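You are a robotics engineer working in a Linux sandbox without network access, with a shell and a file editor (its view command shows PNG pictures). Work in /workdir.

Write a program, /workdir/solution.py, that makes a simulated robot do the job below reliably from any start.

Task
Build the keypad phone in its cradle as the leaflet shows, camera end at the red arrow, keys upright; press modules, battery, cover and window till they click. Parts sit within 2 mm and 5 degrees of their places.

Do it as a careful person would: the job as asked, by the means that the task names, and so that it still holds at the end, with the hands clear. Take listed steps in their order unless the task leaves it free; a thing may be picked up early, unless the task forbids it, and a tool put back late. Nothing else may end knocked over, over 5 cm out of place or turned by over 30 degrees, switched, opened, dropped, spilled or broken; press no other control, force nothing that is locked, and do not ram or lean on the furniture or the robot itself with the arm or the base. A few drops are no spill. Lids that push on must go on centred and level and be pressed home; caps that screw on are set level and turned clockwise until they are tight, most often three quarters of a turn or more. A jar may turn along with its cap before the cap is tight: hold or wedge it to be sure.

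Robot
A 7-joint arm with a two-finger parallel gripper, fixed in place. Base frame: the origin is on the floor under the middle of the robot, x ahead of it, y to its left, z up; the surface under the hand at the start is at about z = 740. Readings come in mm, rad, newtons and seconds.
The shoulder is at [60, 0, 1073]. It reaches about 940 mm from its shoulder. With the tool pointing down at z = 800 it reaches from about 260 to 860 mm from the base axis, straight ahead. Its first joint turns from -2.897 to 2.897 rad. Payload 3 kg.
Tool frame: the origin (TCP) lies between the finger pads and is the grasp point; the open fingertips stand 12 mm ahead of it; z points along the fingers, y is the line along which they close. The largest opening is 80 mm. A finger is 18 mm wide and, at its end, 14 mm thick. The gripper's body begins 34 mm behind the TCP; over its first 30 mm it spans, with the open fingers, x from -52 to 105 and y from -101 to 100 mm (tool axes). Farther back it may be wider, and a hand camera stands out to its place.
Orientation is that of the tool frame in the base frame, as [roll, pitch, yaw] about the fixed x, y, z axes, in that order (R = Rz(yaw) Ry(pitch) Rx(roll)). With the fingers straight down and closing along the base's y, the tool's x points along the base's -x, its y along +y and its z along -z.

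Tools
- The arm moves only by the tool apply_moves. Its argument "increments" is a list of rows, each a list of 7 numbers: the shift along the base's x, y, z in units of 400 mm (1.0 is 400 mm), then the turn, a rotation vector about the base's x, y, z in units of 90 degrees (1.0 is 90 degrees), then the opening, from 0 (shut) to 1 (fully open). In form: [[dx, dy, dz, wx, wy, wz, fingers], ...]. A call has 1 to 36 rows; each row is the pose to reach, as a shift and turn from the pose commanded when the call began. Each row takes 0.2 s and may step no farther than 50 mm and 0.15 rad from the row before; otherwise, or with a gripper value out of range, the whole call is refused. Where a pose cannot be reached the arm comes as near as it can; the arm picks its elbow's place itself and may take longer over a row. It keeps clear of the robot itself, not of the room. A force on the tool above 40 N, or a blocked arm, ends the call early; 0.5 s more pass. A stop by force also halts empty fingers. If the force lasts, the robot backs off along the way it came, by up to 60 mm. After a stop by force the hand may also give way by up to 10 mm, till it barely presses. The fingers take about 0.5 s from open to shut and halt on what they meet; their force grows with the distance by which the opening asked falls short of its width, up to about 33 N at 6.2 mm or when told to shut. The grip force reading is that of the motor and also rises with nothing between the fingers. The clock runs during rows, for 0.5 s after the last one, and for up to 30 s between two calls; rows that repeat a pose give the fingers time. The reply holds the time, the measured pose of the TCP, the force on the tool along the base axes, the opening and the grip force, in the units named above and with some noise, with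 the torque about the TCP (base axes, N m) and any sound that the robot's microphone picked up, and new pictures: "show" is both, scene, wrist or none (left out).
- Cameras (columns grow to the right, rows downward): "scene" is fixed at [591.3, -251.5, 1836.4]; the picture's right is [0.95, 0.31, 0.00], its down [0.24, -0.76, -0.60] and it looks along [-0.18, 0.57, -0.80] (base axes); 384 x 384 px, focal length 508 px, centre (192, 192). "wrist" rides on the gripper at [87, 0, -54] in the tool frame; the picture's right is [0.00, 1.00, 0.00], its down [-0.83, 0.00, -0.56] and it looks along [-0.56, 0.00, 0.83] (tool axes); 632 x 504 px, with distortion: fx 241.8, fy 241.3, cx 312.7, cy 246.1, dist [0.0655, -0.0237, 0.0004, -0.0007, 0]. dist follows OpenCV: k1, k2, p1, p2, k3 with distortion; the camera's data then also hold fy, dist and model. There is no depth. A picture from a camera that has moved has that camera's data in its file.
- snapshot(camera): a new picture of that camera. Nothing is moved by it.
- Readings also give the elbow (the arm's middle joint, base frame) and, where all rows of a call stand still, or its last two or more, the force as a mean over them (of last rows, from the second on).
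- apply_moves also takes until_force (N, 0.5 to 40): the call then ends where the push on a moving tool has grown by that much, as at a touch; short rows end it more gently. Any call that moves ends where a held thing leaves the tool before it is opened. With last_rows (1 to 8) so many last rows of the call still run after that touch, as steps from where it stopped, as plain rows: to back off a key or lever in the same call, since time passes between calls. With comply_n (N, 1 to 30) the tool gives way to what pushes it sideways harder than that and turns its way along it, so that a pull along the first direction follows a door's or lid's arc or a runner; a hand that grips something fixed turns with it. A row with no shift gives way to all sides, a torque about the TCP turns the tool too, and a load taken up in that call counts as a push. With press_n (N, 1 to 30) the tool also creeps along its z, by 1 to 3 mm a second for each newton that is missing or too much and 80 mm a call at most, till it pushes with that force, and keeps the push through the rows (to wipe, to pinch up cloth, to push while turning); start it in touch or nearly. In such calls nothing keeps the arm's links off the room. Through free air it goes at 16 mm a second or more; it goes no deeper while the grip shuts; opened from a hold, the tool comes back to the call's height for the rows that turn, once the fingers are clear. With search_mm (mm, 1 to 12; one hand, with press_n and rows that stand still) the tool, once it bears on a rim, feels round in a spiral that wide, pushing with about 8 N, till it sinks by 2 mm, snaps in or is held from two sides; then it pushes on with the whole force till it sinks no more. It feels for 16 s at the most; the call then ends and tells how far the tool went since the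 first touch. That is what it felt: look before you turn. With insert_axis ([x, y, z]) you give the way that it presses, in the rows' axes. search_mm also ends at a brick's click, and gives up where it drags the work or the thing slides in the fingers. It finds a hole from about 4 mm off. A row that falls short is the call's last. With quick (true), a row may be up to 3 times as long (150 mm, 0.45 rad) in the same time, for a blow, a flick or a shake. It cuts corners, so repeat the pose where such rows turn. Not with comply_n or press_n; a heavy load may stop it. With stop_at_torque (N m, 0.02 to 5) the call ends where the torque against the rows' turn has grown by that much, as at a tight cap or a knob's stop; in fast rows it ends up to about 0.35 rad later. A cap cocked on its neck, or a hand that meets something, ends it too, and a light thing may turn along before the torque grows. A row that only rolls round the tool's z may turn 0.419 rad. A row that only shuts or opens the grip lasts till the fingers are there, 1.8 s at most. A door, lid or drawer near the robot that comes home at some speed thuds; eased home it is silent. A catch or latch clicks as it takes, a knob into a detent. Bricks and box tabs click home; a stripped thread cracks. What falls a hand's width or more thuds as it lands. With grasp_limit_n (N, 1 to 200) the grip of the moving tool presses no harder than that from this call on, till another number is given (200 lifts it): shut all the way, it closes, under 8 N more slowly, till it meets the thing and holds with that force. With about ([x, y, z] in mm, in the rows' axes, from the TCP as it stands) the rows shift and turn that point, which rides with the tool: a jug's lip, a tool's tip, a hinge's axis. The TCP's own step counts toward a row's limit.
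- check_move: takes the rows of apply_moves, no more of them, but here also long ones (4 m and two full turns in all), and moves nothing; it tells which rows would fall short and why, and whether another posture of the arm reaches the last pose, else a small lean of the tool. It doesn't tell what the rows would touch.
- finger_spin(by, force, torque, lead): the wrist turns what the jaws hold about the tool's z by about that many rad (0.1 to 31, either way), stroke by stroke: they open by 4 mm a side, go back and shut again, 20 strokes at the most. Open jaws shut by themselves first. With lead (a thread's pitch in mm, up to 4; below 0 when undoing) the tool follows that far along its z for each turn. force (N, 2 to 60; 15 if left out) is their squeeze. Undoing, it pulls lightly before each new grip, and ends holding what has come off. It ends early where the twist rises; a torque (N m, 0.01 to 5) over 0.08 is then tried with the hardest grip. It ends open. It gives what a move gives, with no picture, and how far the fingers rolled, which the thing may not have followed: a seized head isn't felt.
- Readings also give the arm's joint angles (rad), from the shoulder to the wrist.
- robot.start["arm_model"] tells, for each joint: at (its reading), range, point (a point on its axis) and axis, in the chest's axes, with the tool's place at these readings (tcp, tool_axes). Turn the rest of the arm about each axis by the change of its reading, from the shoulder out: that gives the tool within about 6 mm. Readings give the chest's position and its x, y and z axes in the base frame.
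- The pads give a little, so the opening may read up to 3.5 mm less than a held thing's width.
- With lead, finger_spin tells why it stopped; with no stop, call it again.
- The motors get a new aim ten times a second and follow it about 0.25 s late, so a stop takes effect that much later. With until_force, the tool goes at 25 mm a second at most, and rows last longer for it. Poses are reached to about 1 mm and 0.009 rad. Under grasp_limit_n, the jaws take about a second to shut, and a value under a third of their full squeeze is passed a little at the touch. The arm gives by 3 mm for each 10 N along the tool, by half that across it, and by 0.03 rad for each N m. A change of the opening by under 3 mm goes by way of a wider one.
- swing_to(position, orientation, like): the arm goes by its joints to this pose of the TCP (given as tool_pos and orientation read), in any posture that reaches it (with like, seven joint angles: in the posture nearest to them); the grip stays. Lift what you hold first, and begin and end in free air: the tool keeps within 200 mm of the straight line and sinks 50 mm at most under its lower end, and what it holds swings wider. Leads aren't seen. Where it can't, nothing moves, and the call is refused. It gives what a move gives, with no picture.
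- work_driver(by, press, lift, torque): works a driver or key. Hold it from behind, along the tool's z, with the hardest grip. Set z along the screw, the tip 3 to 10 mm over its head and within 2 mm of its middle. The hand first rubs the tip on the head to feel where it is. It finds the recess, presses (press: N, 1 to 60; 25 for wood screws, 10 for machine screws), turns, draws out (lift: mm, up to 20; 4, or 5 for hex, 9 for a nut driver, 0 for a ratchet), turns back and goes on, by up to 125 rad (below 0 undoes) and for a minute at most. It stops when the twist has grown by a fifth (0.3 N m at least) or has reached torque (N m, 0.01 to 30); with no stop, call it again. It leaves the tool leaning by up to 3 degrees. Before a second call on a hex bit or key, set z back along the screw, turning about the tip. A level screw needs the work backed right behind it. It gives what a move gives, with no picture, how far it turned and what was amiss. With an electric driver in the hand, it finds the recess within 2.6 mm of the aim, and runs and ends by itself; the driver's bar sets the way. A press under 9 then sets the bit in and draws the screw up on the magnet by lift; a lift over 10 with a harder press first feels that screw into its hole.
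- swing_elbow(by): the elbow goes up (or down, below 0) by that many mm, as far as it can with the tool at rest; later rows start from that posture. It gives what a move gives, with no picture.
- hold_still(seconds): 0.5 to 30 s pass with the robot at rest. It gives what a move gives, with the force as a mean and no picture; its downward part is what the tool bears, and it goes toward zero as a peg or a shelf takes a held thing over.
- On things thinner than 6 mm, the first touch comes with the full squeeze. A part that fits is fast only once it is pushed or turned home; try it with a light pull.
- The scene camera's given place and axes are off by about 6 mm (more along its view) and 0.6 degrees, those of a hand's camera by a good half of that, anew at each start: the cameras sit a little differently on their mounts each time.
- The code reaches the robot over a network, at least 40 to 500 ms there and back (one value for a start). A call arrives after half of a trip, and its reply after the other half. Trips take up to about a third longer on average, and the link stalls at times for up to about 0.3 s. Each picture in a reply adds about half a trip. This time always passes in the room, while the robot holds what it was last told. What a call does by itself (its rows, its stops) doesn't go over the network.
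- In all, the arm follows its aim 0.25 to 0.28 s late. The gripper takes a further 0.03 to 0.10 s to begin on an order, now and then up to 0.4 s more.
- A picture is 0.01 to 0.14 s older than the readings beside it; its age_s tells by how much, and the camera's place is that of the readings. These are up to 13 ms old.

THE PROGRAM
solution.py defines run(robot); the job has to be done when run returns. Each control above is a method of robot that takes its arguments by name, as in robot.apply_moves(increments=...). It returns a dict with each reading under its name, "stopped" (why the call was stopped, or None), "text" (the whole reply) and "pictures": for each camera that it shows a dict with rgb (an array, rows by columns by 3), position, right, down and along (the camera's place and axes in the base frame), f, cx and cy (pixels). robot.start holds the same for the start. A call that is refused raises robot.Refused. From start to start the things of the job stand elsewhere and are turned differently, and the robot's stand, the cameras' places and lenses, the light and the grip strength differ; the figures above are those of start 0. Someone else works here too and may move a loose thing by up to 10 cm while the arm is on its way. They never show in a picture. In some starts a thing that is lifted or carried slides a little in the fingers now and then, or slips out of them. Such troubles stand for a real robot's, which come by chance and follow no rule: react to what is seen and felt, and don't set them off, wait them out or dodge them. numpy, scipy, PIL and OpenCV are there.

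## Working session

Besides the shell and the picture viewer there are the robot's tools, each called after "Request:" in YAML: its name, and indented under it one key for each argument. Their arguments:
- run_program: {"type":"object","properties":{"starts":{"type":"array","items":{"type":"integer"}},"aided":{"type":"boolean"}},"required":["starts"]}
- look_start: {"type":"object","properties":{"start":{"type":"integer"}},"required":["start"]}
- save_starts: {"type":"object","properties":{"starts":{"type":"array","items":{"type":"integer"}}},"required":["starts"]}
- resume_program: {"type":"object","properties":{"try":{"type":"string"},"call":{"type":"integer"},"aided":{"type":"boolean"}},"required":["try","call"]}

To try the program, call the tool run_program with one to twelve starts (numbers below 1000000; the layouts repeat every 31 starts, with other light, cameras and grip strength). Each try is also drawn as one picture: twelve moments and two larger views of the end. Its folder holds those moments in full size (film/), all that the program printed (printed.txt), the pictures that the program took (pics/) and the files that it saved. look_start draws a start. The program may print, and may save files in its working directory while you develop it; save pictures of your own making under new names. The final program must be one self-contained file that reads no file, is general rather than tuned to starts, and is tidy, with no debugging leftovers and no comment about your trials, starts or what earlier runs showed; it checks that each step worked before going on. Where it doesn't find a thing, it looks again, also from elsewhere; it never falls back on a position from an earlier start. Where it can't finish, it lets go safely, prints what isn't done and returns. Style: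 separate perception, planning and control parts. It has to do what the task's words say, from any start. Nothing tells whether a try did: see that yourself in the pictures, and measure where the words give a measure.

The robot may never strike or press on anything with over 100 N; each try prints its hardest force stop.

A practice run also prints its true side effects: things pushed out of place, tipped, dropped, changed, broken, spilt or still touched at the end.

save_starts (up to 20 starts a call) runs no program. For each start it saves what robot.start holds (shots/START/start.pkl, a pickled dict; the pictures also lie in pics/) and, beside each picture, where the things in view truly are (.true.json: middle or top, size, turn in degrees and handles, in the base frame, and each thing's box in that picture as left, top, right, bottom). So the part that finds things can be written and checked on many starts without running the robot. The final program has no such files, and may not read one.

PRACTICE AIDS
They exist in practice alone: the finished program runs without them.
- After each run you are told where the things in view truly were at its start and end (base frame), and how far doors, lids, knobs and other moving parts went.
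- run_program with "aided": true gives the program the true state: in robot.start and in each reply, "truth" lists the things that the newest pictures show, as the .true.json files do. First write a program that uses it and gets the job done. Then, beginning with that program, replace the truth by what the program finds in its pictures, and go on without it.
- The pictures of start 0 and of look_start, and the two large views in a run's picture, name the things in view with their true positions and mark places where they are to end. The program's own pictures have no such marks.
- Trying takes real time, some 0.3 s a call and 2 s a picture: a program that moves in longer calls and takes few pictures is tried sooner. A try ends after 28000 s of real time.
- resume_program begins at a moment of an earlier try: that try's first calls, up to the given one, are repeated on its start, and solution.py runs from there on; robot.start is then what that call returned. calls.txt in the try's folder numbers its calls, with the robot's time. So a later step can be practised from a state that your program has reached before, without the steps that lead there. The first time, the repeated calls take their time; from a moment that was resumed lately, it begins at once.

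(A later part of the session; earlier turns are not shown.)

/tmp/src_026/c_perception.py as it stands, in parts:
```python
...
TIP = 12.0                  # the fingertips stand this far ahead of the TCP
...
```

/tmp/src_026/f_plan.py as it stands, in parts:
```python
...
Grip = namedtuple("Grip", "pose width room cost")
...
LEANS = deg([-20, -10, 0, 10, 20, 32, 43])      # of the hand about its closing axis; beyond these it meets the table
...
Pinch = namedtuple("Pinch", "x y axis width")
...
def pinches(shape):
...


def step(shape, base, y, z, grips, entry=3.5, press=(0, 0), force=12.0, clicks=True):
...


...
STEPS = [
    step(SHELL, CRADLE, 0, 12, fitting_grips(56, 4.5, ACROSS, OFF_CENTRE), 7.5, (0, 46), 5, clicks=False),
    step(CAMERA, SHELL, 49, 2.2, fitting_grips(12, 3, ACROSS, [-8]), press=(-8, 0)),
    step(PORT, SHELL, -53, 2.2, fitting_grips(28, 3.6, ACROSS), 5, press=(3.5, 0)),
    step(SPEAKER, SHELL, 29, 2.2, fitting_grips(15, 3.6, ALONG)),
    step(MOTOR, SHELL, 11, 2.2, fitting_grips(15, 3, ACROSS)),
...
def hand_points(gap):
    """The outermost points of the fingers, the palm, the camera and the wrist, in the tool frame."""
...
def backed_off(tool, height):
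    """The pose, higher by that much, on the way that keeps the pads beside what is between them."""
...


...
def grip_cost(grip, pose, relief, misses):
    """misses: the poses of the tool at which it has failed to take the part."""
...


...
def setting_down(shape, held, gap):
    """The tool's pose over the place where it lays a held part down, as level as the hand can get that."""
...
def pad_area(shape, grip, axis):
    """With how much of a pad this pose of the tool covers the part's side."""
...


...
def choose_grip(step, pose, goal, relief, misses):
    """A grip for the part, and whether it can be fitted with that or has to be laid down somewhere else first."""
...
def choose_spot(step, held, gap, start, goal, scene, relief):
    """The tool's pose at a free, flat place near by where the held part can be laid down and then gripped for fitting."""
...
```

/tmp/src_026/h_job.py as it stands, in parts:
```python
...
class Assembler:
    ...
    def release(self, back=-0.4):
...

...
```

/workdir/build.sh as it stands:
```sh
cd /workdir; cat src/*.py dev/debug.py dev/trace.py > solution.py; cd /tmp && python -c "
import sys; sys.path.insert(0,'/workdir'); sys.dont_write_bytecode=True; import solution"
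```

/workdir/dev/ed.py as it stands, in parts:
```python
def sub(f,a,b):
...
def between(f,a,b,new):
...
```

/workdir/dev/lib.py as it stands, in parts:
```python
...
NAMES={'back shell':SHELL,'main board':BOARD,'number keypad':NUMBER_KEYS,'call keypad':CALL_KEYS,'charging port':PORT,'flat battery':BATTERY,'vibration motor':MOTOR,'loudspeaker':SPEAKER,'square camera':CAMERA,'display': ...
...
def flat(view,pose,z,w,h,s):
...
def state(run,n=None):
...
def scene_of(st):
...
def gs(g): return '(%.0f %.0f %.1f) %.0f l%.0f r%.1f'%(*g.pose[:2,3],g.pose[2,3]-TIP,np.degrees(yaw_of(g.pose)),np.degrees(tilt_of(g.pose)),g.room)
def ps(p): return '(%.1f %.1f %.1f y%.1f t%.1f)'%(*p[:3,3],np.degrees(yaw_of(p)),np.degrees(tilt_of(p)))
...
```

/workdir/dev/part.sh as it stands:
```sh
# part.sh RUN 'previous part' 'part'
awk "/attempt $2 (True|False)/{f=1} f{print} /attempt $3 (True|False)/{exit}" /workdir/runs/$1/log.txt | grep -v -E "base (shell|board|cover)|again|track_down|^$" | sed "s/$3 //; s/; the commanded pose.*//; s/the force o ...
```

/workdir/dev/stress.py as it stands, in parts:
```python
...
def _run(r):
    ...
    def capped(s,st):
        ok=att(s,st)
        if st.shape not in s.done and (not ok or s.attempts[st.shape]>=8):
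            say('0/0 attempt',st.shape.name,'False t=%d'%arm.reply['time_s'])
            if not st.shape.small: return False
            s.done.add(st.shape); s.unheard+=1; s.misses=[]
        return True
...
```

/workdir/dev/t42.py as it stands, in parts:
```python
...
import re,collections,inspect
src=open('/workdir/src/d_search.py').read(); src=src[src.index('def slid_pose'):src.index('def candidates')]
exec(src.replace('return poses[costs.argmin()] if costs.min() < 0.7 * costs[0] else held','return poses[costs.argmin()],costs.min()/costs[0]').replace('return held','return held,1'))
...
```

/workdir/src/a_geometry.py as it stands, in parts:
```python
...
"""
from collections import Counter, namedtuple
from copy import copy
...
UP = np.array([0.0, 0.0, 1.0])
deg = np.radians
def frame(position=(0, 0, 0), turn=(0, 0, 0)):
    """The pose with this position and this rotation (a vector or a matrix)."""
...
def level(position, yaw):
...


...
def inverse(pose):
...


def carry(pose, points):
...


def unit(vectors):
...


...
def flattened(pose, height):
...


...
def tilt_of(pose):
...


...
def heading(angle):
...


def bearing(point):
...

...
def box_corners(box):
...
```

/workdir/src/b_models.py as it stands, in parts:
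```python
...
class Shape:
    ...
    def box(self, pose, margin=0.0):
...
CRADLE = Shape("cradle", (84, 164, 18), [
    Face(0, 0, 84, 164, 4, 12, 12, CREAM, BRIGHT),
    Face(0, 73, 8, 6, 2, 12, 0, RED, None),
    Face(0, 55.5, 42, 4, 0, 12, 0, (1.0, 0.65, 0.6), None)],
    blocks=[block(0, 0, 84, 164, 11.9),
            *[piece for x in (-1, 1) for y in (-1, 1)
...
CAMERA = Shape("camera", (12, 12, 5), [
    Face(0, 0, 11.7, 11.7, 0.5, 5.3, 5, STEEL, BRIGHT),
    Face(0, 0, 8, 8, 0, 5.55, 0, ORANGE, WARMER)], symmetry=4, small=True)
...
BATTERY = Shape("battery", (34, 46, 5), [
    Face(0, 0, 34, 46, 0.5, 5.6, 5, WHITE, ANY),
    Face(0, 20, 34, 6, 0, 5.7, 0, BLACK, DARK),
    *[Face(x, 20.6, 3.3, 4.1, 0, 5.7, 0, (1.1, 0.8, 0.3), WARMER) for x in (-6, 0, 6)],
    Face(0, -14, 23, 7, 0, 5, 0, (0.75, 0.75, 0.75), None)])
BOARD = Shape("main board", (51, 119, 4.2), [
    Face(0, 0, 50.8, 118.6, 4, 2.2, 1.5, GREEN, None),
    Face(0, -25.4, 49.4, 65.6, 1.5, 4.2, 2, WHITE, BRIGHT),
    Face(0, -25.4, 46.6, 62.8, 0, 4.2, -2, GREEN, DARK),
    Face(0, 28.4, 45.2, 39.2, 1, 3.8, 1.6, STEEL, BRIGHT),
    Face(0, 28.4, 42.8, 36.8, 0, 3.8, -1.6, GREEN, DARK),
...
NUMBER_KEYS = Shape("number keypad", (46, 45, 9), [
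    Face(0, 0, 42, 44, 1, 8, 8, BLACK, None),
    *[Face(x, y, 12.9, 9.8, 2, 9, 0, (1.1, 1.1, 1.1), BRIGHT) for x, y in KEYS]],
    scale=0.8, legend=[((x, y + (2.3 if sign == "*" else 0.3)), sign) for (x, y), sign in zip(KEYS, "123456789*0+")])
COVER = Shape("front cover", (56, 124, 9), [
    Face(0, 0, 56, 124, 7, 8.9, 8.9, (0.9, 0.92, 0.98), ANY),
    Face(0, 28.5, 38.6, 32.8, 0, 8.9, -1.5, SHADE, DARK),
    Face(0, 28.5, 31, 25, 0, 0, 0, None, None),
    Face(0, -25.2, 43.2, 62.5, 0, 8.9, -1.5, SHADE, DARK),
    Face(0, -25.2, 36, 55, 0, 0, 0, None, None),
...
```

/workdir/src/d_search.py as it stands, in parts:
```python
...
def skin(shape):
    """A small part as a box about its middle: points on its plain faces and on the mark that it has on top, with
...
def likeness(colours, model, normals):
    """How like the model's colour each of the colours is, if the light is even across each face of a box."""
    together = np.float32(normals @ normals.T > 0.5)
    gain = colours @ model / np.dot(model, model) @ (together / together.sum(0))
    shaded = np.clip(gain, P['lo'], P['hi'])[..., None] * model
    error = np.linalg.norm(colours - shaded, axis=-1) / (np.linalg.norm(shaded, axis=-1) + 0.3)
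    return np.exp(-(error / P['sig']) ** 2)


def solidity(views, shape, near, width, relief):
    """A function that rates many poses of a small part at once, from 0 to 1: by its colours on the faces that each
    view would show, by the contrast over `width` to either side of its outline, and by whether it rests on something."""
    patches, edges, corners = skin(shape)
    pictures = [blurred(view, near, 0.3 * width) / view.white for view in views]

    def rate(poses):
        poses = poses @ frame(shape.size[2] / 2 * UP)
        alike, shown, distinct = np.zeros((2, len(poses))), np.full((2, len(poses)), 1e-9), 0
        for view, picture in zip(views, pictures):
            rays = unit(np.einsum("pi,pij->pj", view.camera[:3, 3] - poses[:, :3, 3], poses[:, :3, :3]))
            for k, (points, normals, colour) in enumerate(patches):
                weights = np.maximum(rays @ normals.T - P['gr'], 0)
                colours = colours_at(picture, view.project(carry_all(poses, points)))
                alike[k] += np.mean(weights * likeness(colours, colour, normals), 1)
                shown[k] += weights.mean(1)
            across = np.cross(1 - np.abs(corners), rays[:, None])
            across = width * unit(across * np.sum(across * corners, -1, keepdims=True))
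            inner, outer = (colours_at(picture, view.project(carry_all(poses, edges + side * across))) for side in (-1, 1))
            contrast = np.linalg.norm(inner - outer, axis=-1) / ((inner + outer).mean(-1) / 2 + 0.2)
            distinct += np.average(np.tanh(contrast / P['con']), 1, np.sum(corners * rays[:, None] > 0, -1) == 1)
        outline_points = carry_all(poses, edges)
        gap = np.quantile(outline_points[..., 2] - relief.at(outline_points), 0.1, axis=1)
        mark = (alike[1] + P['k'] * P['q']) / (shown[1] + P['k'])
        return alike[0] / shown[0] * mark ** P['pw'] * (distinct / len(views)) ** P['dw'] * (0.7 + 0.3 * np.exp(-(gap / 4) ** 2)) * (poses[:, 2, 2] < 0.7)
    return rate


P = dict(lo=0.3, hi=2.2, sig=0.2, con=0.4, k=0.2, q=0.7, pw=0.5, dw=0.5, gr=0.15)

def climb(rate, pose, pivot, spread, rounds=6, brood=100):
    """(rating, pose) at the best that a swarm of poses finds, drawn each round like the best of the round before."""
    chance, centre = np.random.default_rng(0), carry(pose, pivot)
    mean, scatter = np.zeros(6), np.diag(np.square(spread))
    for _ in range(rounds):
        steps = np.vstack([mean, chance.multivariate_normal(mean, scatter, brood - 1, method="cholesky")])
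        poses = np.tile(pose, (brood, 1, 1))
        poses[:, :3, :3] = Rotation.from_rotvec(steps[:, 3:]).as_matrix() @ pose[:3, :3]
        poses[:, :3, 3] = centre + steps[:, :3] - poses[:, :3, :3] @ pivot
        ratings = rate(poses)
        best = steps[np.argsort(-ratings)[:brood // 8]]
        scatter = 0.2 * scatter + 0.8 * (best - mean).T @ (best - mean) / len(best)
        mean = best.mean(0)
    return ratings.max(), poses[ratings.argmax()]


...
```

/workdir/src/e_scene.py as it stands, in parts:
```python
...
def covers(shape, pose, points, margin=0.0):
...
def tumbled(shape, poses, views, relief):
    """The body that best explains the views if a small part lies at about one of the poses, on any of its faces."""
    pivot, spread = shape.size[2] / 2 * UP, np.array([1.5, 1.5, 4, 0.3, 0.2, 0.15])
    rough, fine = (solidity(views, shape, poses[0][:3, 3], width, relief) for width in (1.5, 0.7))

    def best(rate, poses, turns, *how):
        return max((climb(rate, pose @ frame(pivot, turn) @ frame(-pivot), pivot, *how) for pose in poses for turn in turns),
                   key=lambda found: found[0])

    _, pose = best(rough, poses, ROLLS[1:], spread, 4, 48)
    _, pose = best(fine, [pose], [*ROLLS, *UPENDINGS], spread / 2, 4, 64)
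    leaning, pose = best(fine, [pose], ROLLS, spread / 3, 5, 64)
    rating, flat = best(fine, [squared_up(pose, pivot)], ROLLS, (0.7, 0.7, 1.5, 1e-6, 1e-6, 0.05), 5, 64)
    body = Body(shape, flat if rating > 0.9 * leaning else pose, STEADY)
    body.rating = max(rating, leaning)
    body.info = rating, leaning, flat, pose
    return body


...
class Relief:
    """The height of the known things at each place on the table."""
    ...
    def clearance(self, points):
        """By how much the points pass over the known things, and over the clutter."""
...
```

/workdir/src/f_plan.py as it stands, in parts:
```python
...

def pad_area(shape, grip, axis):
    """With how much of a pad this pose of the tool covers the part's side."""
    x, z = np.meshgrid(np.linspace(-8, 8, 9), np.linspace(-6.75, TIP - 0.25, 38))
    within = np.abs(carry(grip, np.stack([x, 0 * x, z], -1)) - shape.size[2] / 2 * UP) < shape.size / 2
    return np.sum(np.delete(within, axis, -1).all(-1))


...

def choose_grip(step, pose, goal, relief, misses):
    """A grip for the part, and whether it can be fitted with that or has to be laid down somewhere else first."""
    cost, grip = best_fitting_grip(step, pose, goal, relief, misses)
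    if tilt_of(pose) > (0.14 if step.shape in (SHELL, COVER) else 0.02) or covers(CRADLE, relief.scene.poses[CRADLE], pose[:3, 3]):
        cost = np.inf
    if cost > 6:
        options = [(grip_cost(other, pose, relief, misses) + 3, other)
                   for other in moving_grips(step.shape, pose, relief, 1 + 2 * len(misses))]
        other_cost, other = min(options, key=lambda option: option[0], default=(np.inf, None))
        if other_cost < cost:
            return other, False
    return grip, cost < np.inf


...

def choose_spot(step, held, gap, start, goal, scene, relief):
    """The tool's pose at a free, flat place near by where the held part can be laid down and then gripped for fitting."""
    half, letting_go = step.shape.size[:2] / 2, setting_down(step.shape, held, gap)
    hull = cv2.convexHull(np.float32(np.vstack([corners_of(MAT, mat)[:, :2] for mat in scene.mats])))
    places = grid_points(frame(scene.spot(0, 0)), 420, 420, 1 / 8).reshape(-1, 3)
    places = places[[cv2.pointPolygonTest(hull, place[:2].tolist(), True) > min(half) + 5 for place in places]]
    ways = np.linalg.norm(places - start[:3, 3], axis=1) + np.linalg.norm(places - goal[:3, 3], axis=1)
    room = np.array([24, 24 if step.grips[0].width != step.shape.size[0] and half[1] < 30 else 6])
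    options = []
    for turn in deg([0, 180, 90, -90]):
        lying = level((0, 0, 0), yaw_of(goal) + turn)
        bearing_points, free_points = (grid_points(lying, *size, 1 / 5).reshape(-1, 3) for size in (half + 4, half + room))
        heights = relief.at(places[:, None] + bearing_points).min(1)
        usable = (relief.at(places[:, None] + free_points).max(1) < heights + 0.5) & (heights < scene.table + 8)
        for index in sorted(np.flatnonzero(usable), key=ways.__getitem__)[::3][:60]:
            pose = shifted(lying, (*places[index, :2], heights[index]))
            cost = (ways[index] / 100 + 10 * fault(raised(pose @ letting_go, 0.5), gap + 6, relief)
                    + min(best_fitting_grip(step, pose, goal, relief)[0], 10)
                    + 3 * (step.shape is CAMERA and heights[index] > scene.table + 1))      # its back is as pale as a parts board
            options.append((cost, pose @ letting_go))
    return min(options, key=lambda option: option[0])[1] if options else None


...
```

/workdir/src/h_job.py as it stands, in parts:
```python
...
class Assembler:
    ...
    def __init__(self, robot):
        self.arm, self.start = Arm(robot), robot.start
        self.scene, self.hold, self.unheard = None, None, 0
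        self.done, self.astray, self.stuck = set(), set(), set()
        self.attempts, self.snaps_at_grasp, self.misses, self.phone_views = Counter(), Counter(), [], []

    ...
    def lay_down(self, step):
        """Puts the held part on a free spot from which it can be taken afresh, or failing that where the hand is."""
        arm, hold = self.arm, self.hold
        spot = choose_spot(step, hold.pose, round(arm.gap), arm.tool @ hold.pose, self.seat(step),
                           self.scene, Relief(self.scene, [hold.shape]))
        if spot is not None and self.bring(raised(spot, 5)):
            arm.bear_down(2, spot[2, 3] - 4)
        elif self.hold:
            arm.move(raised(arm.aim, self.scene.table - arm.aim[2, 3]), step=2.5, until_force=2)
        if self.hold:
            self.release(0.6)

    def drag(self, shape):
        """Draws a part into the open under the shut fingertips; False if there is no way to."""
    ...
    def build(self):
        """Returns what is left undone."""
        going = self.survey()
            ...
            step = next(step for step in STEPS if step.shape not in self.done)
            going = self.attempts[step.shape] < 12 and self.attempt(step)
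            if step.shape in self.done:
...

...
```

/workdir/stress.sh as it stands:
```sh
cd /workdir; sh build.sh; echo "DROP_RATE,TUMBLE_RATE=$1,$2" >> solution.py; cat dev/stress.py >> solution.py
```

```bash
cd /workdir/dev; export OMP_NUM_THREADS=1 OPENBLAS_NUM_THREADS=1; python - <<'EOF'
from ed import *
D='src/d_search.py'
sub(D,"np.clip(gain, P['lo'], P['hi'])","np.clip(gain, 0.15, 2.2)")
sub(D,"P['sig']","0.2"); sub(D,"P['gr']","0.15"); sub(D,"P['con']","0.4")
between(D,"        mark = (alike[1]","def climb(",'''        mark = (alike[1] + 0.2 * unmarked) / (shown[1] + 0.2)
        return (alike[0] / shown[0] * np.sqrt(mark * distinct / len(views))
                * (0.7 + 0.3 * np.exp(-(gap / 4) ** 2)) * (poses[:, 2, 2] < 0.7))
    return rate


''')
sub(D,'''    """A function that rates many poses of a small part at once, from 0 to 1: by its colours on the faces that each
    view would show, by the contrast over `width` to either side of its outline, and by whether it rests on something."""
    patches, edges, corners = skin(shape)
''','''    """A function that rates many poses of a tumbled small part at once, from 0 to 1: by its colours on the faces that
    each view would show, by the contrast over `width` to either side of its outline, and by whether it rests on something."""
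    patches, edges, corners = skin(shape)
    unmarked = 0.4 if shape is CAMERA else 0.85     # many things look like plain steel
''')
E='src/e_scene.py'
sub(E,"    body.info = rating, leaning, flat, pose\n","")
sub(E,"flat if rating > 0.9 * leaning","flat if rating > 0.85 * leaning")
sub(E,"body.rating = max(rating, leaning)","body.rating = max(rating, leaning) + 0.1")
F='src/f_plan.py'
between(F,'def pad_area(','def choose_grip(','''def pad_area(shape, grip, pinch):
    """With how much of a pad this pose of the tool covers the part's side, where that is less."""
    y, x, z = np.meshgrid(np.array([-0.5, 0.5]) * pinch.width, np.linspace(-8, 8, 9), np.linspace(-6.75, TIP - 0.25, 38))
    within = np.abs(carry(grip, np.stack([x, y, z], -1)) - shape.size[2] / 2 * UP) < shape.size / 2
    return np.delete(within, pinch.axis, -1).all(-1).sum((0, 2)).min()


def closing_lines(axis):
    """The directions along which to close on a part that slopes along this axis, with how far they are off it."""
    slope = np.arcsin(np.clip(axis[2], -1, 1))
    for skew in {min(limit, abs(slope) * (abs(slope) > 0.05)) for limit in (0, 0.13, 0.26)}:
        rise = slope - np.sign(slope) * skew
        if abs(rise) < 0.7:
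            yield from ((side * (np.cos(rise) * heading(bearing(axis)) + np.sin(rise) * UP), skew) for side in (1, -1))


def moving_grips(shape, pose, relief, caution):
    """All kinds of grips with which the part can be taken as it lies, and be laid down more nearly flat."""
    for pinch in pinches(shape):
        middle = carry(pose, (pinch.x, pinch.y, shape.size[2] / 2))
        for (closing, skew), lean, depth, room in product(closing_lines(pose[:3, pinch.axis]), LEANS, (0.5, 2, 4, 9), (3, 1.5)):
            out = unit(np.cross(UP, closing))
            tool = frame(middle, np.c_[out, closing, np.cross(out, closing)]) @ frame(turn=(0, lean, 0)) @ frame((0, 0, depth - TIP))
            sunk = max(0.5 - relief.clearance(carry(tool, hand_points(pinch.width + 2 * room)))[0], 0)
            for lift in (sunk, sunk - 1.5):
                grip = inverse(pose) @ backed_off(tool, lift)
                area = pad_area(shape, grip, pinch)
                if area >= 6:
                    left = setting_down(shape, inverse(grip), pinch.width) @ inverse(grip)
                    tilt = tilt_of(left if pinch.axis == 0 or tilt_of(pose) < 1.2 else pose)
                    cost = 2 * abs(lean) + np.hypot(pinch.x, pinch.y) / 20 + (3 - room) / 2 + caution * max(50 / area - 1, 0)
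                    cost += 8 * tilt - 4 * skew + min(box_corners(shape.box(left))[:, 2].min(), 8) / 2
                    yield Grip(grip, pinch.width, room, cost)
                    break


''')
sub(F,'''def choose_spot(step, held, gap, start, goal, scene, relief):
    """The tool's pose at a free, flat place near by where the held part can be laid down and then gripped for fitting."""
    half, letting_go = step.shape.size[:2] / 2, setting_down(step.shape, held, gap)
''','''def choose_spot(step, held, gap, start, goal, relief, tried):
    """The tool's pose at a free, flat place near by where the held part can be laid down and then gripped for fitting.
    tried: the poses at which it has been laid down before."""
    scene, half, letting_go = relief.scene, step.shape.size[:2] / 2, setting_down(step.shape, held, gap)
''')
sub(F,'''    room = np.array([24''','''    ways += sum(150 * covers(step.shape, pose, places, min(half) + 5) for pose in tried)
    room = np.array([24''')
H='src/h_job.py'
sub(H,'''                           self.scene, Relief(self.scene, [hold.shape]))''','''                           Relief(self.scene, [hold.shape]), self.spots[hold.shape])''')
sub(H,'''            self.release(0.6)
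''','''            self.release(0.6)
            self.spots[hold.shape].append(flattened(self.scene.poses[hold.shape], 0))
''')
sub(H,"        self.attempts, self.snaps_at_grasp, self.misses, self.phone_views = Counter(), Counter(), [], []","        self.attempts, self.snaps_at_grasp, self.spots = Counter(), Counter(), defaultdict(list)\n        self.misses, self.phone_views = [], []")
sub(H,"self.attempts[step.shape] < 12","self.attempts[step.shape] < 16")
sub('src/a_geometry.py',"import Counter, namedtuple","import Counter, defaultdict, namedtuple")
sub('dev/trace.py',">=12",">=16")
sub('dev/stress.py',"s.done.add(st.shape); s.unheard+=1; s.misses=[]","""s.done.add(st.shape); s.unheard+=1; s.misses=[]; st.shape.lost=True
            t=SPY.T[[k for k,x in NAMES.items() if x is st.shape][0]]; p=level((*t['centre'][:2],t['foot_top_z'][1]-5),deg(t['yaw']))
            if covers(CRADLE,s.scene.poses[CRADLE],p[:3,3]): return False
            s.scene.stands.append(st.shape.box(p)); STEPS.remove(st); s.done.remove(st.shape); s.unheard-=1; s.scene.poses.pop(st.shape,None)""")
EOF
cat > u8.py <<'EOF'
from lib import *
import time
for run,n,sh in (('026_start65',220,BOARD),('026_start65',245,BOARD),('026_start52',175,BATTERY),('027_start10',691,NUMBER_KEYS),('027_start14',446,BOARD),('026_start60',337,COVER)):
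    st=state(run,n); S=scene_of(st); R=Relief(S,[sh]); p=S.poses[sh]; t0=time.time()
    G=sorted([(grip_cost(g,p,R,[]),i,g) for i,g in enumerate(moving_grips(sh,p,R,1))]); print(run,ps(p),len(G),'%.1fs'%(time.time()-t0))
    last=None
    for c,_,g in G[:40]:
        t=p@g.pose; ax=int(np.abs(g.pose[:3,1]).argmax()); s='%.1f %s w%.0f skew %.2f area %d'%(c,gs(g),g.width,np.arccos(min(1,abs(g.pose[ax,1]))),pad_area(sh,g.pose,Pinch(0,0,ax,g.width)))
        if s[-18:]!=last and c<G[0][0]+1: print('   ',s)
        last=s[-18:]
EOF
python u8.py
```

```text
026_start65 (367.0 732.8 752.2 y-36.4 t15.4) 520 0.5s
    1.4 (-1 0 -0.9) -90 l173 r3.0 w51 skew 0.13 area 27
    1.7 (-1 0 -1.1) -90 l173 r1.5 w51 skew 0.13 area 36
    2.2 (-1 -15 -0.8) -90 l173 r3.0 w51 skew 0.13 area 27
    2.4 (-1 0 0.0) -90 l173 r3.0 w51 skew 0.13 area 18
026_start65 (377.1 724.8 749.8 y-37.2 t11.1) 214 0.5s
    5.4 (0 0 3.7) -90 l180 r1.5 w51 skew 0.00 area 9
026_start52 (312.8 508.8 751.1 y-42.6 t20.7) 2124 1.4s
    0.2 (-0 0 2.6) -90 l180 r3.0 w34 skew 0.00 area 45
    0.6 (-1 0 -0.3) -90 l173 r3.0 w34 skew 0.13 area 54
    0.7 (-1 0 0.4) -90 l173 r3.0 w34 skew 0.13 area 45
    0.7 (-4 0 2.0) -0 l169 r3.0 w46 skew 0.00 area 51
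    0.7 (-3 0 1.8) -0 l169 r3.0 w46 skew 0.00 area 55
    0.7 (-2 0 1.9) -0 l169 r3.0 w46 skew 0.00 area 53
    0.7 (-2 0 2.0) -0 l169 r3.0 w46 skew 0.00 area 51
    0.8 (0 12 2.5) -90 l180 r3.0 w34 skew 0.00 area 45
    0.9 (-1 6 -0.3) -90 l173 r3.0 w34 skew 0.13 area 54
    0.9 (0 0 3.3) -90 l180 r3.0 w34 skew 0.00 area 27
    1.0 (-6 0 1.8) -0 l169 r3.0 w46 skew 0.00 area 55
    1.0 (-0 0 2.6) 90 l180 r3.0 w34 skew 0.00 area 45
    1.0 (0 0 2.7) -90 l180 r1.5 w34 skew 0.00 area 43
    1.0 (-1 6 0.4) -90 l173 r3.0 w34 skew 0.13 area 45
    1.1 (-5 0 3.0) -0 l159 r3.0 w46 skew 0.00 area 30
    1.1 (-3 0 0.7) -0 l179 r3.0 w46 skew 0.00 area 78
    1.1 (-1 0 1.3) -0 l179 r3.0 w46 skew 0.00 area 67
    1.1 (-1 0 1.5) -0 l179 r3.0 w46 skew 0.00 area 63
    1.1 (-0 0 2.0) -0 l179 r3.0 w46 skew 0.00 area 54
    1.1 (-7 0 1.4) -0 l169 r3.0 w46 skew 0.00 area 62
    1.2 (-11 0 1.8) -0 l169 r3.0 w46 skew 0.00 area 53
    1.2 (6 0 1.8) -0 l169 r3.0 w46 skew 0.00 area 55
027_start10 (400.6 344.7 753.3 y-51.4 t19.6) 2766 1.4s
    0.0 (0 -0 0.9) -90 l179 r3.0 w46 skew 0.00 area 145
    0.0 (-0 -0 1.2) -90 l179 r3.0 w46 skew 0.00 area 141
    0.0 (0 -0 2.5) -90 l179 r3.0 w46 skew 0.00 area 117
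    0.0 (-0 -0 4.0) -90 l179 r3.0 w46 skew 0.00 area 90
    0.3 (0 6 0.9) -90 l179 r3.0 w46 skew 0.00 area 144
    0.3 (-0 6 1.3) -90 l179 r3.0 w46 skew 0.00 area 138
    0.3 (0 6 2.5) -90 l179 r3.0 w46 skew 0.00 area 117
    0.3 (0 6 4.0) -90 l179 r3.0 w46 skew 0.00 area 90
    0.3 (0 -6 0.8) -90 l179 r3.0 w46 skew 0.00 area 148
    0.3 (-0 -6 1.1) -90 l179 r3.0 w46 skew 0.00 area 144
    0.3 (0 -6 2.5) -90 l179 r3.0 w46 skew 0.00 area 117
    0.3 (-0 -6 4.0) -90 l179 r3.0 w46 skew 0.00 area 90
    0.4 (0 -2 2.2) -90 l169 r3.0 w46 skew 0.00 area 120
    0.4 (0 -1 2.6) -90 l169 r3.0 w46 skew 0.00 area 114
    0.4 (-0 -2 2.3) -90 l169 r3.0 w46 skew 0.00 area 118
    0.4 (-0 -2 3.8) -90 l169 r3.0 w46 skew 0.00 area 91
    0.4 (-0 0 5.9) -90 l171 r3.0 w46 skew 0.00 area 54
    0.4 (4 0 3.3) 0 l160 r3.0 w45 skew 0.00 area 95
    0.6 (1 -0 0.4) -90 l172 r3.0 w46 skew 0.13 area 99
    0.6 (1 -0 2.4) -90 l172 r3.0 w46 skew 0.13 area 63
    0.6 (-0 11 2.1) -90 l179 r3.0 w46 skew 0.00 area 125
    0.6 (0 11 2.5) -90 l179 r3.0 w46 skew 0.00 area 117
    0.6 (-0 11 4.0) -90 l179 r3.0 w46 skew 0.00 area 90
    0.6 (0 -12 0.7) -90 l179 r3.0 w46 skew 0.00 area 151
    0.6 (0 -12 1.0) -90 l179 r3.0 w46 skew 0.00 area 144
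    0.6 (0 -12 2.5) -90 l179 r3.0 w46 skew 0.00 area 117
    0.6 (0 -12 4.0) -90 l179 r3.0 w46 skew 0.00 area 90
    0.7 (0 4 2.3) -90 l169 r3.0 w46 skew 0.00 area 119
    0.7 (0 5 2.7) -90 l169 r3.0 w46 skew 0.00 area 112
    0.7 (-0 4 2.3) -90 l169 r3.0 w46 skew 0.00 area 118
    0.7 (-0 4 3.8) -90 l169 r3.0 w46 skew 0.00 area 91
    0.7 (-0 -6 2.5) -90 l169 r3.0 w46 skew 0.00 area 116
    0.7 (0 -7 2.1) -90 l169 r3.0 w46 skew 0.00 area 122
    0.7 (-0 -8 2.3) -90 l169 r3.0 w46 skew 0.00 area 118
    0.7 (-0 -8 3.8) -90 l169 r3.0 w46 skew 0.00 area 91
    0.7 (0 -4 2.2) -90 l171 r3.0 w46 skew 0.00 area 122
    0.7 (-0 -4 2.4) -90 l171 r3.0 w46 skew 0.00 area 118
    0.7 (-0 -5 2.5) -90 l171 r3.0 w46 skew 0.00 area 116
027_start14 (473.8 598.9 747.9 y-47.5 t6.6) 894 0.4s
    0.5 (1 -0 -2.0) -90 l173 r3.0 w51 skew 0.12 area 54
    0.5 (1 -0 -2.2) -90 l173 r3.0 w51 skew 0.12 area 63
    0.9 (0 -0 2.7) -90 l180 r3.0 w51 skew 0.00 area 27
    1.3 (1 -0 -2.0) -90 l173 r1.5 w51 skew 0.12 area 54
    1.3 (1 -0 -2.2) -90 l173 r1.5 w51 skew 0.12 area 63
    1.3 (1 -15 -2.0) -90 l173 r3.0 w51 skew 0.12 area 54
    1.3 (1 -15 -2.3) -90 l173 r3.0 w51 skew 0.12 area 63
    1.3 (1 -0 -2.0) 90 l173 r3.0 w51 skew 0.12 area 54
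    1.3 (1 -0 -2.2) 90 l173 r3.0 w51 skew 0.12 area 63
    1.3 (1 1 -0.8) -89 l168 r3.0 w51 skew 0.12 area 34
026_start60 (493.6 499.3 745.0 y-36.1 t5.1) 3332 1.6s
    0.0 (-0 -0 4.0) -90 l178 r3.0 w56 skew 0.00 area 90
    0.0 (0 -0 2.5) -90 l178 r3.0 w56 skew 0.00 area 117
    0.1 (0 -0 0.5) -90 l178 r3.0 w56 skew 0.00 area 153
    0.3 (1 -0 0.6) -90 l175 r3.0 w56 skew 0.08 area 112
    0.3 (1 -0 4.0) -90 l175 r3.0 w56 skew 0.08 area 50
    0.3 (1 -0 2.5) -90 l175 r3.0 w56 skew 0.08 area 77
    0.4 (-0 2 3.9) -90 l172 r3.0 w56 skew 0.00 area 91
    0.4 (0 1 2.4) -90 l172 r3.0 w56 skew 0.00 area 118
    0.4 (0 -2 3.7) -90 l168 r3.0 w56 skew 0.00 area 92
    0.4 (0 -2 2.3) -90 l168 r3.0 w56 skew 0.00 area 119
    0.7 (1 2 3.9) -89 l171 r3.0 w56 skew 0.08 area 50
    0.7 (1 1 2.4) -89 l171 r3.0 w56 skew 0.08 area 77
    0.7 (1 1 2.0) -89 l171 r3.0 w56 skew 0.08 area 84
    0.7 (1 0 1.9) -89 l171 r3.0 w56 skew 0.08 area 85
    0.7 (1 -1 1.9) -91 l167 r3.0 w56 skew 0.08 area 84
    0.7 (1 -2 1.9) -91 l167 r3.0 w56 skew 0.08 area 85
    0.7 (1 -2 2.2) -91 l167 r3.0 w56 skew 0.08 area 77
    0.7 (1 -2 3.7) -91 l167 r3.0 w56 skew 0.08 area 50
    0.7 (0 4 3.5) -90 l162 r3.0 w56 skew 0.00 area 94
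    0.8 (0 -0 -0.8) -90 l178 r3.0 w56 skew 0.00 area 162
    0.8 (0 1 0.6) -90 l172 r3.0 w56 skew 0.00 area 150
    0.8 (-0 -0 4.0) -90 l178 r1.5 w56 skew 0.00 area 90
    0.8 (0 -0 2.5) -90 l178 r1.5 w56 skew 0.00 area 117
    0.8 (0 0 0.6) -90 l172 r3.0 w56 skew 0.00 area 150
    0.8 (0 15 4.0) -90 l178 r3.0 w56 skew 0.00 area 90
    0.8 (0 15 2.5) -90 l178 r3.0 w56 skew 0.00 area 117
    0.8 (0 -16 4.0) -90 l178 r3.0 w56 skew 0.00 area 90
    0.8 (0 -16 2.5) -90 l178 r3.0 w56 skew 0.00 area 117
    0.9 (0 -0 0.5) -90 l178 r1.5 w56 skew 0.00 area 153
    0.9 (0 3 2.0) -90 l162 r3.0 w56 skew 0.00 area 121
    1.0 (-0 -0 4.0) 90 l178 r3.0 w56 skew 0.00 area 90
    1.0 (0 -0 2.5) 90 l178 r3.0 w56 skew 0.00 area 117
```

```bash
cd /workdir; cp -r src /tmp/src_028; sh stress.sh 0.6 0.4 && echo ok
```

```text
ok
```

Request:
run_program:
  starts: [15,16,17,18]
  aided: true

```text
start 15: the program ran to its end; ended at 1566 s after 615 calls; force stops 0; side effects: none; picture: runs/028_start15/film.png
truly, at the start (base frame, mm): back shell middle [316.0, 675.0, 751.0], turned -41.0 degrees; main board middle [225.0, 718.0, 756.0], turned -36.0 degrees; number keypad middle [354.0, 349.0, 758.0], turned -51.0 degrees; call keypad middle [414.0, 275.0, 758.0], turned -51.0 degrees; charging port middle [142.0, 543.0, 756.0], turned -36.0 degrees; flat battery middle [221.0, 524.0, 757.0], turned -36.0 degrees; loudspeaker middle [177.0, 592.0, 756.0], turned -36.0 degrees; square camera middle [121.0, 632.0, 756.0], turned -36.0 degrees; display middle [467.0, 337.0, 757.0], turned -51.0 degrees; earpiece middle [508.0, 286.0, 757.0], turned -51.0 degrees; front cover middle [442.0, 433.0, 750.0], turned 146.0 degrees; screen window middle [557.0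, 384.0, 755.0], turned -51.0 degrees; parts board middle [470.0, 357.0, 747.0], turned -51.0 degrees
truly, at the end (base frame, mm): back shell middle [382.0, 524.0, 758.0], turned -45.0 degrees; number keypad middle [358.0, 501.0, 766.0], turned -45.0 degrees; call keypad middle [380.0, 523.0, 766.0], turned -46.0 degrees; display middle [402.0, 544.0, 764.0], turned -45.0 degrees; front cover middle [382.0, 524.0, 766.0], turned -45.0 degrees; screen window middle [402.0, 544.0, 770.0], turned -45.0 degrees; parts board middle [470.0, 357.0, 747.0], turned -51.0 degrees; parts board middle [216.0, 632.0, 747.0], turned -36.0 degrees; leaflet middle [588.0, 690.0, 873.0], turned -50.0 degrees
truly, parts that move: light switch rocker turns from -7 (shut) to 7 (open) degrees: 7 at the start, 7 to 7 on the way, 7 at the end
The phone is assembled.

start 16: the program ran to its end; ended at 1865 s after 783 calls; force stops 0; side effects: none; picture: runs/028_start16/film.png
truly, at the start (base frame, mm): back shell middle [318.0, 369.0, 746.0], turned 134.0 degrees; main board middle [290.0, 694.0, 756.0], turned -52.0 degrees; number keypad middle [393.0, 315.0, 758.0], turned -48.0 degrees; call keypad middle [456.0, 244.0, 758.0], turned -48.0 degrees; charging port middle [161.0, 550.0, 756.0], turned -52.0 degrees; flat battery middle [231.0, 509.0, 757.0], turned -52.0 degrees; vibration motor middle [118.0, 606.0, 756.0], turned -52.0 degrees; loudspeaker middle [209.0, 587.0, 756.0], turned -52.0 degrees; square camera middle [166.0, 642.0, 756.0], turned -52.0 degrees; display middle [506.0, 309.0, 757.0], turned -48.0 degrees; front cover middle [508.0, 447.0, 750.0], turned 146.0 degrees; screen window middle [593.0, 361.0, 755.0], turned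 -48.0 degrees; parts board middle [257.0, 614.0, 747.0], turned -52.0 degrees
truly, at the end (base frame, mm): back shell middle [417.0, 488.0, 758.0], turned -45.0 degrees; number keypad middle [393.0, 465.0, 766.0], turned -45.0 degrees; call keypad middle [414.0, 486.0, 766.0], turned -45.0 degrees; display middle [437.0, 509.0, 764.0], turned -45.0 degrees; front cover middle [417.0, 488.0, 766.0], turned -45.0 degrees; screen window middle [437.0, 508.0, 770.0], turned -45.0 degrees; parts board middle [508.0, 328.0, 747.0], turned -48.0 degrees; parts board middle [257.0, 614.0, 747.0], turned -52.0 degrees; leaflet middle [612.0, 649.0, 873.0], turned -45.0 degrees
The phone is assembled.

start 17: the program ran to its end; ended at 2184 s after 926 calls; force stops 0; side effects: none; picture: runs/028_start17/film.png
truly, at the start (base frame, mm): back shell middle [291.0, 670.0, 751.0], turned 104.0 degrees; main board middle [186.0, 730.0, 756.0], turned -44.0 degrees; number keypad middle [318.0, 414.0, 758.0], turned -57.0 degrees; call keypad middle [370.0, 334.0, 758.0], turned -57.0 degrees; charging port middle [78.0, 569.0, 756.0], turned -44.0 degrees; flat battery middle [153.0, 539.0, 757.0], turned -44.0 degrees; vibration motor middle [28.0, 618.0, 756.0], turned -44.0 degrees; loudspeaker middle [120.0, 612.0, 756.0], turned -44.0 degrees; square camera middle [70.0, 661.0, 756.0], turned -44.0 degrees; display middle [429.0, 390.0, 757.0], turned -57.0 degrees; earpiece middle [464.0, 336.0, 757.0], turned -57.0 degrees; front cover middle [461.0, 506.0, 750.0], turned -57.0 degrees; screen window middle [524.0, 428.0, 755.0], turned -57.0 degrees; parts board middle [435.0, 410.0, 747.0], turned -57.0 degrees; leaflet middle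 [564.0, 740.0, 873.0], turned -45.0 degrees
truly, at the end (base frame, mm): back shell middle [346.0, 559.0, 758.0], turned -45.0 degrees; number keypad middle [323.0, 535.0, 766.0], turned -45.0 degrees; call keypad middle [345.0, 557.0, 766.0], turned -45.0 degrees; display middle [366.0, 579.0, 764.0], turned -44.0 degrees; earpiece middle [271.0, 634.0, 748.0], turned 46.0 degrees; front cover middle [346.0, 559.0, 766.0], turned -45.0 degrees; screen window middle [366.0, 579.0, 770.0], turned -46.0 degrees; parts board middle [435.0, 411.0, 747.0], turned -57.0 degrees; parts board middle [164.0, 646.0, 747.0], turned -44.0 degrees; leaflet middle [564.0, 740.0, 873.0], turned -45.0 degrees
truly, parts that move: light switch rocker turns from -7 (shut) to 7 (open) degrees: 7 at the start, 7 to 7 on the way, 7 at the end
The phone is assembled.

start 18: the program ran to its end; ended at 1931 s after 781 calls; force stops 0; side effects: none; picture: runs/028_start18/film.png
truly, at the start (base frame, mm): back shell middle [430.0, 571.0, 751.0], turned -136.0 degrees; main board middle [421.0, 697.0, 756.0], turned -49.0 degrees; number keypad middle [537.0, 342.0, 758.0], turned -55.0 degrees; call keypad middle [591.0, 264.0, 758.0], turned -55.0 degrees; flat battery middle [373.0, 509.0, 757.0], turned -49.0 degrees; loudspeaker middle [346.0, 585.0, 756.0], turned -49.0 degrees; display middle [648.0, 322.0, 757.0], turned -55.0 degrees; earpiece middle [686.0, 269.0, 757.0], turned -55.0 degrees; front cover middle [676.0, 440.0, 750.0], turned -55.0 degrees; screen window middle [742.0, 363.0, 755.0], turned -55.0 degrees
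truly, at the end (base frame, mm): back shell middle [558.0, 488.0, 758.0], turned -45.0 degrees; number keypad middle [534.0, 465.0, 766.0], turned -46.0 degrees; call keypad middle [557.0, 487.0, 766.0], turned -45.0 degrees; display middle [578.0, 508.0, 764.0], turned -45.0 degrees; front cover middle [558.0, 488.0, 766.0], turned -46.0 degrees; screen window middle [578.0, 508.0, 770.0], turned -46.0 degrees; parts board middle [653.0, 342.0, 747.0], turned -55.0 degrees; parts board middle [391.0, 617.0, 747.0], turned -49.0 degrees; leaflet middle [791.0, 638.0, 873.0], turned -44.0 degrees
The phone is assembled.
```

```bash
cd /workdir; python dev/sum.py 028; grep -h -E "NOTFOUND" runs/028*/log.txt | cut -c1-175; sh dev/part.sh 028_start17 'main board' 'earpiece' 170 | grep -v "r0.0\|r0.[1-3]"
```

```text
15 t=1561 came:gL?negLneegi*pi port:gL?negi*pi loud:gD?egi*pi batt:gD?egLgi*pi boar:gD?exegi call:gD?ei~pi numb:gD?egLgi cove:gD?eg*i  => The phone is assembled.
16 t=1861 shel:gD?egLgi came:gL?negLneegLg*i port:gL?negLnegLnegLnegi*pi loud:gL?negLgi*pi moto:gD?egLg*i boar:gD?egLDexegLgi call:gD?egLgi call:gD?eeeeegL~ei  => The phone is assembled.
17 t=2180 came:gD?eg*i port:gL?negLxexeP?exegi*pi loud:gL?negLnegi*pi moto:gL?negLneg*i batt:gD?egi*pi boar:gi~wpi earp:gD?egLnegLnegLnegL?negLnegLnegL FAIL disp:gD?eeeegLg*i numb:negD?egLgi wind:gD?egLgi*pi  => The phone is assembled.
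18 t=1927 shel:gD?egi came:gL?negLnegLgi*pi loud:gL?negLnegi*pi moto:gD?egLg*i boar:gD?egi earp:gD?eeeiwpiwpiwpiegLneeexeeeeeg*i disp:gD?egLg*i call:gD?eei numb:gD?egLgi  => The phone is assembled.
0/0 NOTFOUND display T[416.0, 431.0] y-52.0 t0 z[745.0, 751.0]
0/0 NOTFOUND earpiece T[597.0, 526.0] y-44.0 t67 z[761.0, 769.0]
0/0 NOTFOUND earpiece T[536.0, 570.0] y-85.0 t0 z[740.0, 745.0]
479/153 attempt main board True t=1098 cpu=75
480/154 recognise (465.0 335.5 753.5 y-52.8 t0.0) -> (465.0 335.8 754.1 y-57.3 t0.0) m1.00 T[464.0, 336.0] y-57.0 t0 z[754.0, 759.0]
480/154 choose_grip at(0 0 3.0) yaw-0 lean0 room3.0 True w6 cost0.0 fault0.0
488/156 grasp True (465.2 335.9 754.1 y-57.1 t0.0) gap5.1 m0.42 [0.01 -0.06 -0.12 | -0.0 2.7 -0.1] free m0.75 [-1.05 0.00 0.02 | 0.2 5.8 -0.4]
0/0 STRESS 9 12
491/156 bring FAILED hold=False tool (397.1 558.3 816.3 y-46.9 t179.8)
493/158 identify none
498/163 examine (426.8 492.1 749.1 y0.0 t0.0) 4v -> (426.8 491.5 751.1 y-3.8 t180.0) m0.00 r0.73 T[426.0, 492.0] y-4.0 t90 z[745.0, 751.0]
498/163 choose_grip at(8 -0 -19.9) yaw-180 lean170 room1.5 False w6 cost27.3 fault0.0
503/165 grasp True (426.8 491.5 751.1 y-3.8 t180.0) gap4.5 m0.00 [0.15 -0.00 0.36 | 0.0 0.8 -0.0] free m0.00 [0.00 0.00 0.00 | -0.0 -0.0 0.0]
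503/165 choose_spot (356.0 471.4 758.1 y45.0 t180.0)
512/165 bear_down  f2.0/2 z+4.94 side -0.2 -0.2
516/166 recognise (362.7 477.5 753.5 y-135.2 t170.3) -> None T[363.0, 479.0] y-135.0 t90 z[745.0, 751.0]
521/171 examine (364.0 478.7 749.1 y45.0 t0.0) 4v -> (363.2 478.3 751.1 y46.2 t180.0) m0.00 r0.73 T[363.0, 479.0] y-135.0 t90 z[745.0, 751.0]
521/171 choose_grip at(0 -3 -20.9) yaw-90 lean160 room3.0 False w16 cost20.0 fault0.0
527/173 grasp True (363.2 478.3 751.1 y46.2 t180.0) gap15.1 m0.00 [0.00 -0.20 -0.09 | 2.5 -0.0 0.0] free m0.00 [0.00 0.00 0.00 | -0.0 -0.0 0.0]
527/173 choose_spot (378.8 454.9 775.4 y135.0 t118.0)
528/173 bear_down  f7.9/2 z+11.61 side -1.1 -0.9
532/174 recognise (373.6 460.5 779.3 y45.3 t98.3) -> None T[377.0, 461.0] y51.0 t90 z[745.0, 751.0]
537/179 examine (377.3 460.5 749.1 y45.0 t0.0) 4v -> (377.6 461.1 751.2 y50.1 t180.0) m0.00 r0.73 T[377.0, 461.0] y51.0 t90 z[745.0, 751.0]
537/179 choose_grip at(0 -2 -20.7) yaw90 lean160 room3.0 False w16 cost19.5 fault0.0
541/181 grasp True (377.6 461.1 751.2 y50.1 t180.0) gap15.2 m0.00 [0.00 0.12 0.23 | 4.3 -0.0 -0.0] free m0.00 [0.00 0.00 0.00 | -0.0 0.0 0.0]
541/181 choose_spot (370.9 438.8 775.4 y-45.0 t118.0)
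544/181 bear_down  f2.5/2 z+9.52 side 0.1 -0.6
548/182 recognise (377.0 433.7 782.3 y45.1 t98.4) -> None T[376.0, 411.0] y-54.0 t180 z[745.0, 750.0]
553/187 examine (377.0 411.2 749.1 y135.0 t0.0) 4v -> (376.5 410.5 750.9 y126.3 t180.0) m0.00 r0.79 T[376.0, 411.0] y-54.0 t180 z[745.0, 750.0]
553/187 choose_grip at(-0 2 -21.1) yaw-90 lean160 room3.0 False w16 cost19.5 fault0.0
560/189 grasp True (376.5 410.5 750.9 y126.3 t180.0) gap15.0 m0.00 [-0.00 -0.09 0.09 | -1.7 -0.0 -0.0] free m0.00 [0.00 0.00 0.00 | 0.0 0.0 -0.0]
560/189 choose_spot (258.8 486.9 770.4 y-45.0 t118.0)
574/189 bear_down  f2.9/2 z+0.19 side 1.9 -0.9
580/191 identify none
581/192 recognise (264.9 479.8 768.3 y-135.0 t98.1) -> None T[253.0, 503.0] y57.0 t180 z[740.0, 745.0]
586/197 examine (254.9 502.3 749.1 y67.5 t0.0) 4v -> (253.7 502.7 745.6 y56.6 t180.0) m0.00 r0.77 T[253.0, 503.0] y57.0 t180 z[740.0, 745.0]
586/197 choose_grip at(0 -7 -20.8) yaw90 lean170 room1.5 False w16 cost23.0 fault0.0
591/198 reach_down True [-0.14 0.33 -0.91 | 2.9 1.5 -4.2] f2.8
592/199 grasp True (253.7 502.7 745.6 y56.6 t180.0) gap15.1 m0.00 [0.00 0.04 0.78 | 1.4 0.0 0.0] free m0.00 [0.00 0.00 0.00 | -0.0 -0.0 -0.0]
592/199 choose_spot (241.5 600.2 775.4 y-45.0 t118.0)
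603/199 bear_down  f-0.1/2 z-0.08 side -0.2 0.1
606/200 recognise (249.5 591.6 775.0 y44.8 t108.1) -> None T[234.0, 607.0] y46.0 t90 z[745.0, 751.0]
611/205 examine (234.5 606.6 749.1 y45.0 t0.0) 4v -> (234.6 607.1 751.2 y46.6 t180.0) m0.00 r0.74 T[234.0, 607.0] y46.0 t90 z[745.0, 751.0]
611/205 choose_grip at(-0 -2 -19.8) yaw90 lean170 room3.0 False w16 cost20.3 fault0.0
618/207 grasp True (234.6 607.1 751.2 y46.6 t180.0) gap15.4 m0.00 [-0.00 -0.07 -0.45 | -4.7 0.0 -0.0] free m0.00 [0.00 0.00 0.00 | -0.0 0.0 0.0]
618/207 choose_spot (260.0 613.7 775.4 y-45.0 t118.0)
631/207 bear_down  f-0.2/2 z-0.91 side -0.1 -0.2
634/208 recognise (266.0 608.2 770.6 y45.2 t107.8) -> None T[239.0, 636.0] y45.0 t90 z[745.0, 751.0]
639/213 examine (241.0 635.7 749.1 y45.0 t0.0) 4v -> (239.7 635.7 751.1 y46.1 t180.0) m0.00 r0.74 T[239.0, 636.0] y45.0 t90 z[745.0, 751.0]
639/213 choose_grip at(0 -2 -19.9) yaw90 lean170 room3.0 False w16 cost20.4 fault0.0
645/215 grasp True (239.7 635.7 751.1 y46.1 t180.0) gap14.8 m0.00 [-0.00 0.62 0.26 | 2.9 -0.0 -0.0] free m0.00 [0.00 0.00 0.00 | 0.0 0.0 -0.0]
645/215 choose_spot (275.3 630.3 775.4 y-45.0 t118.0)
657/215 bear_down  f-0.4/2 z-0.72 side 0.4 0.2
0/0 attempt False t=1581
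```

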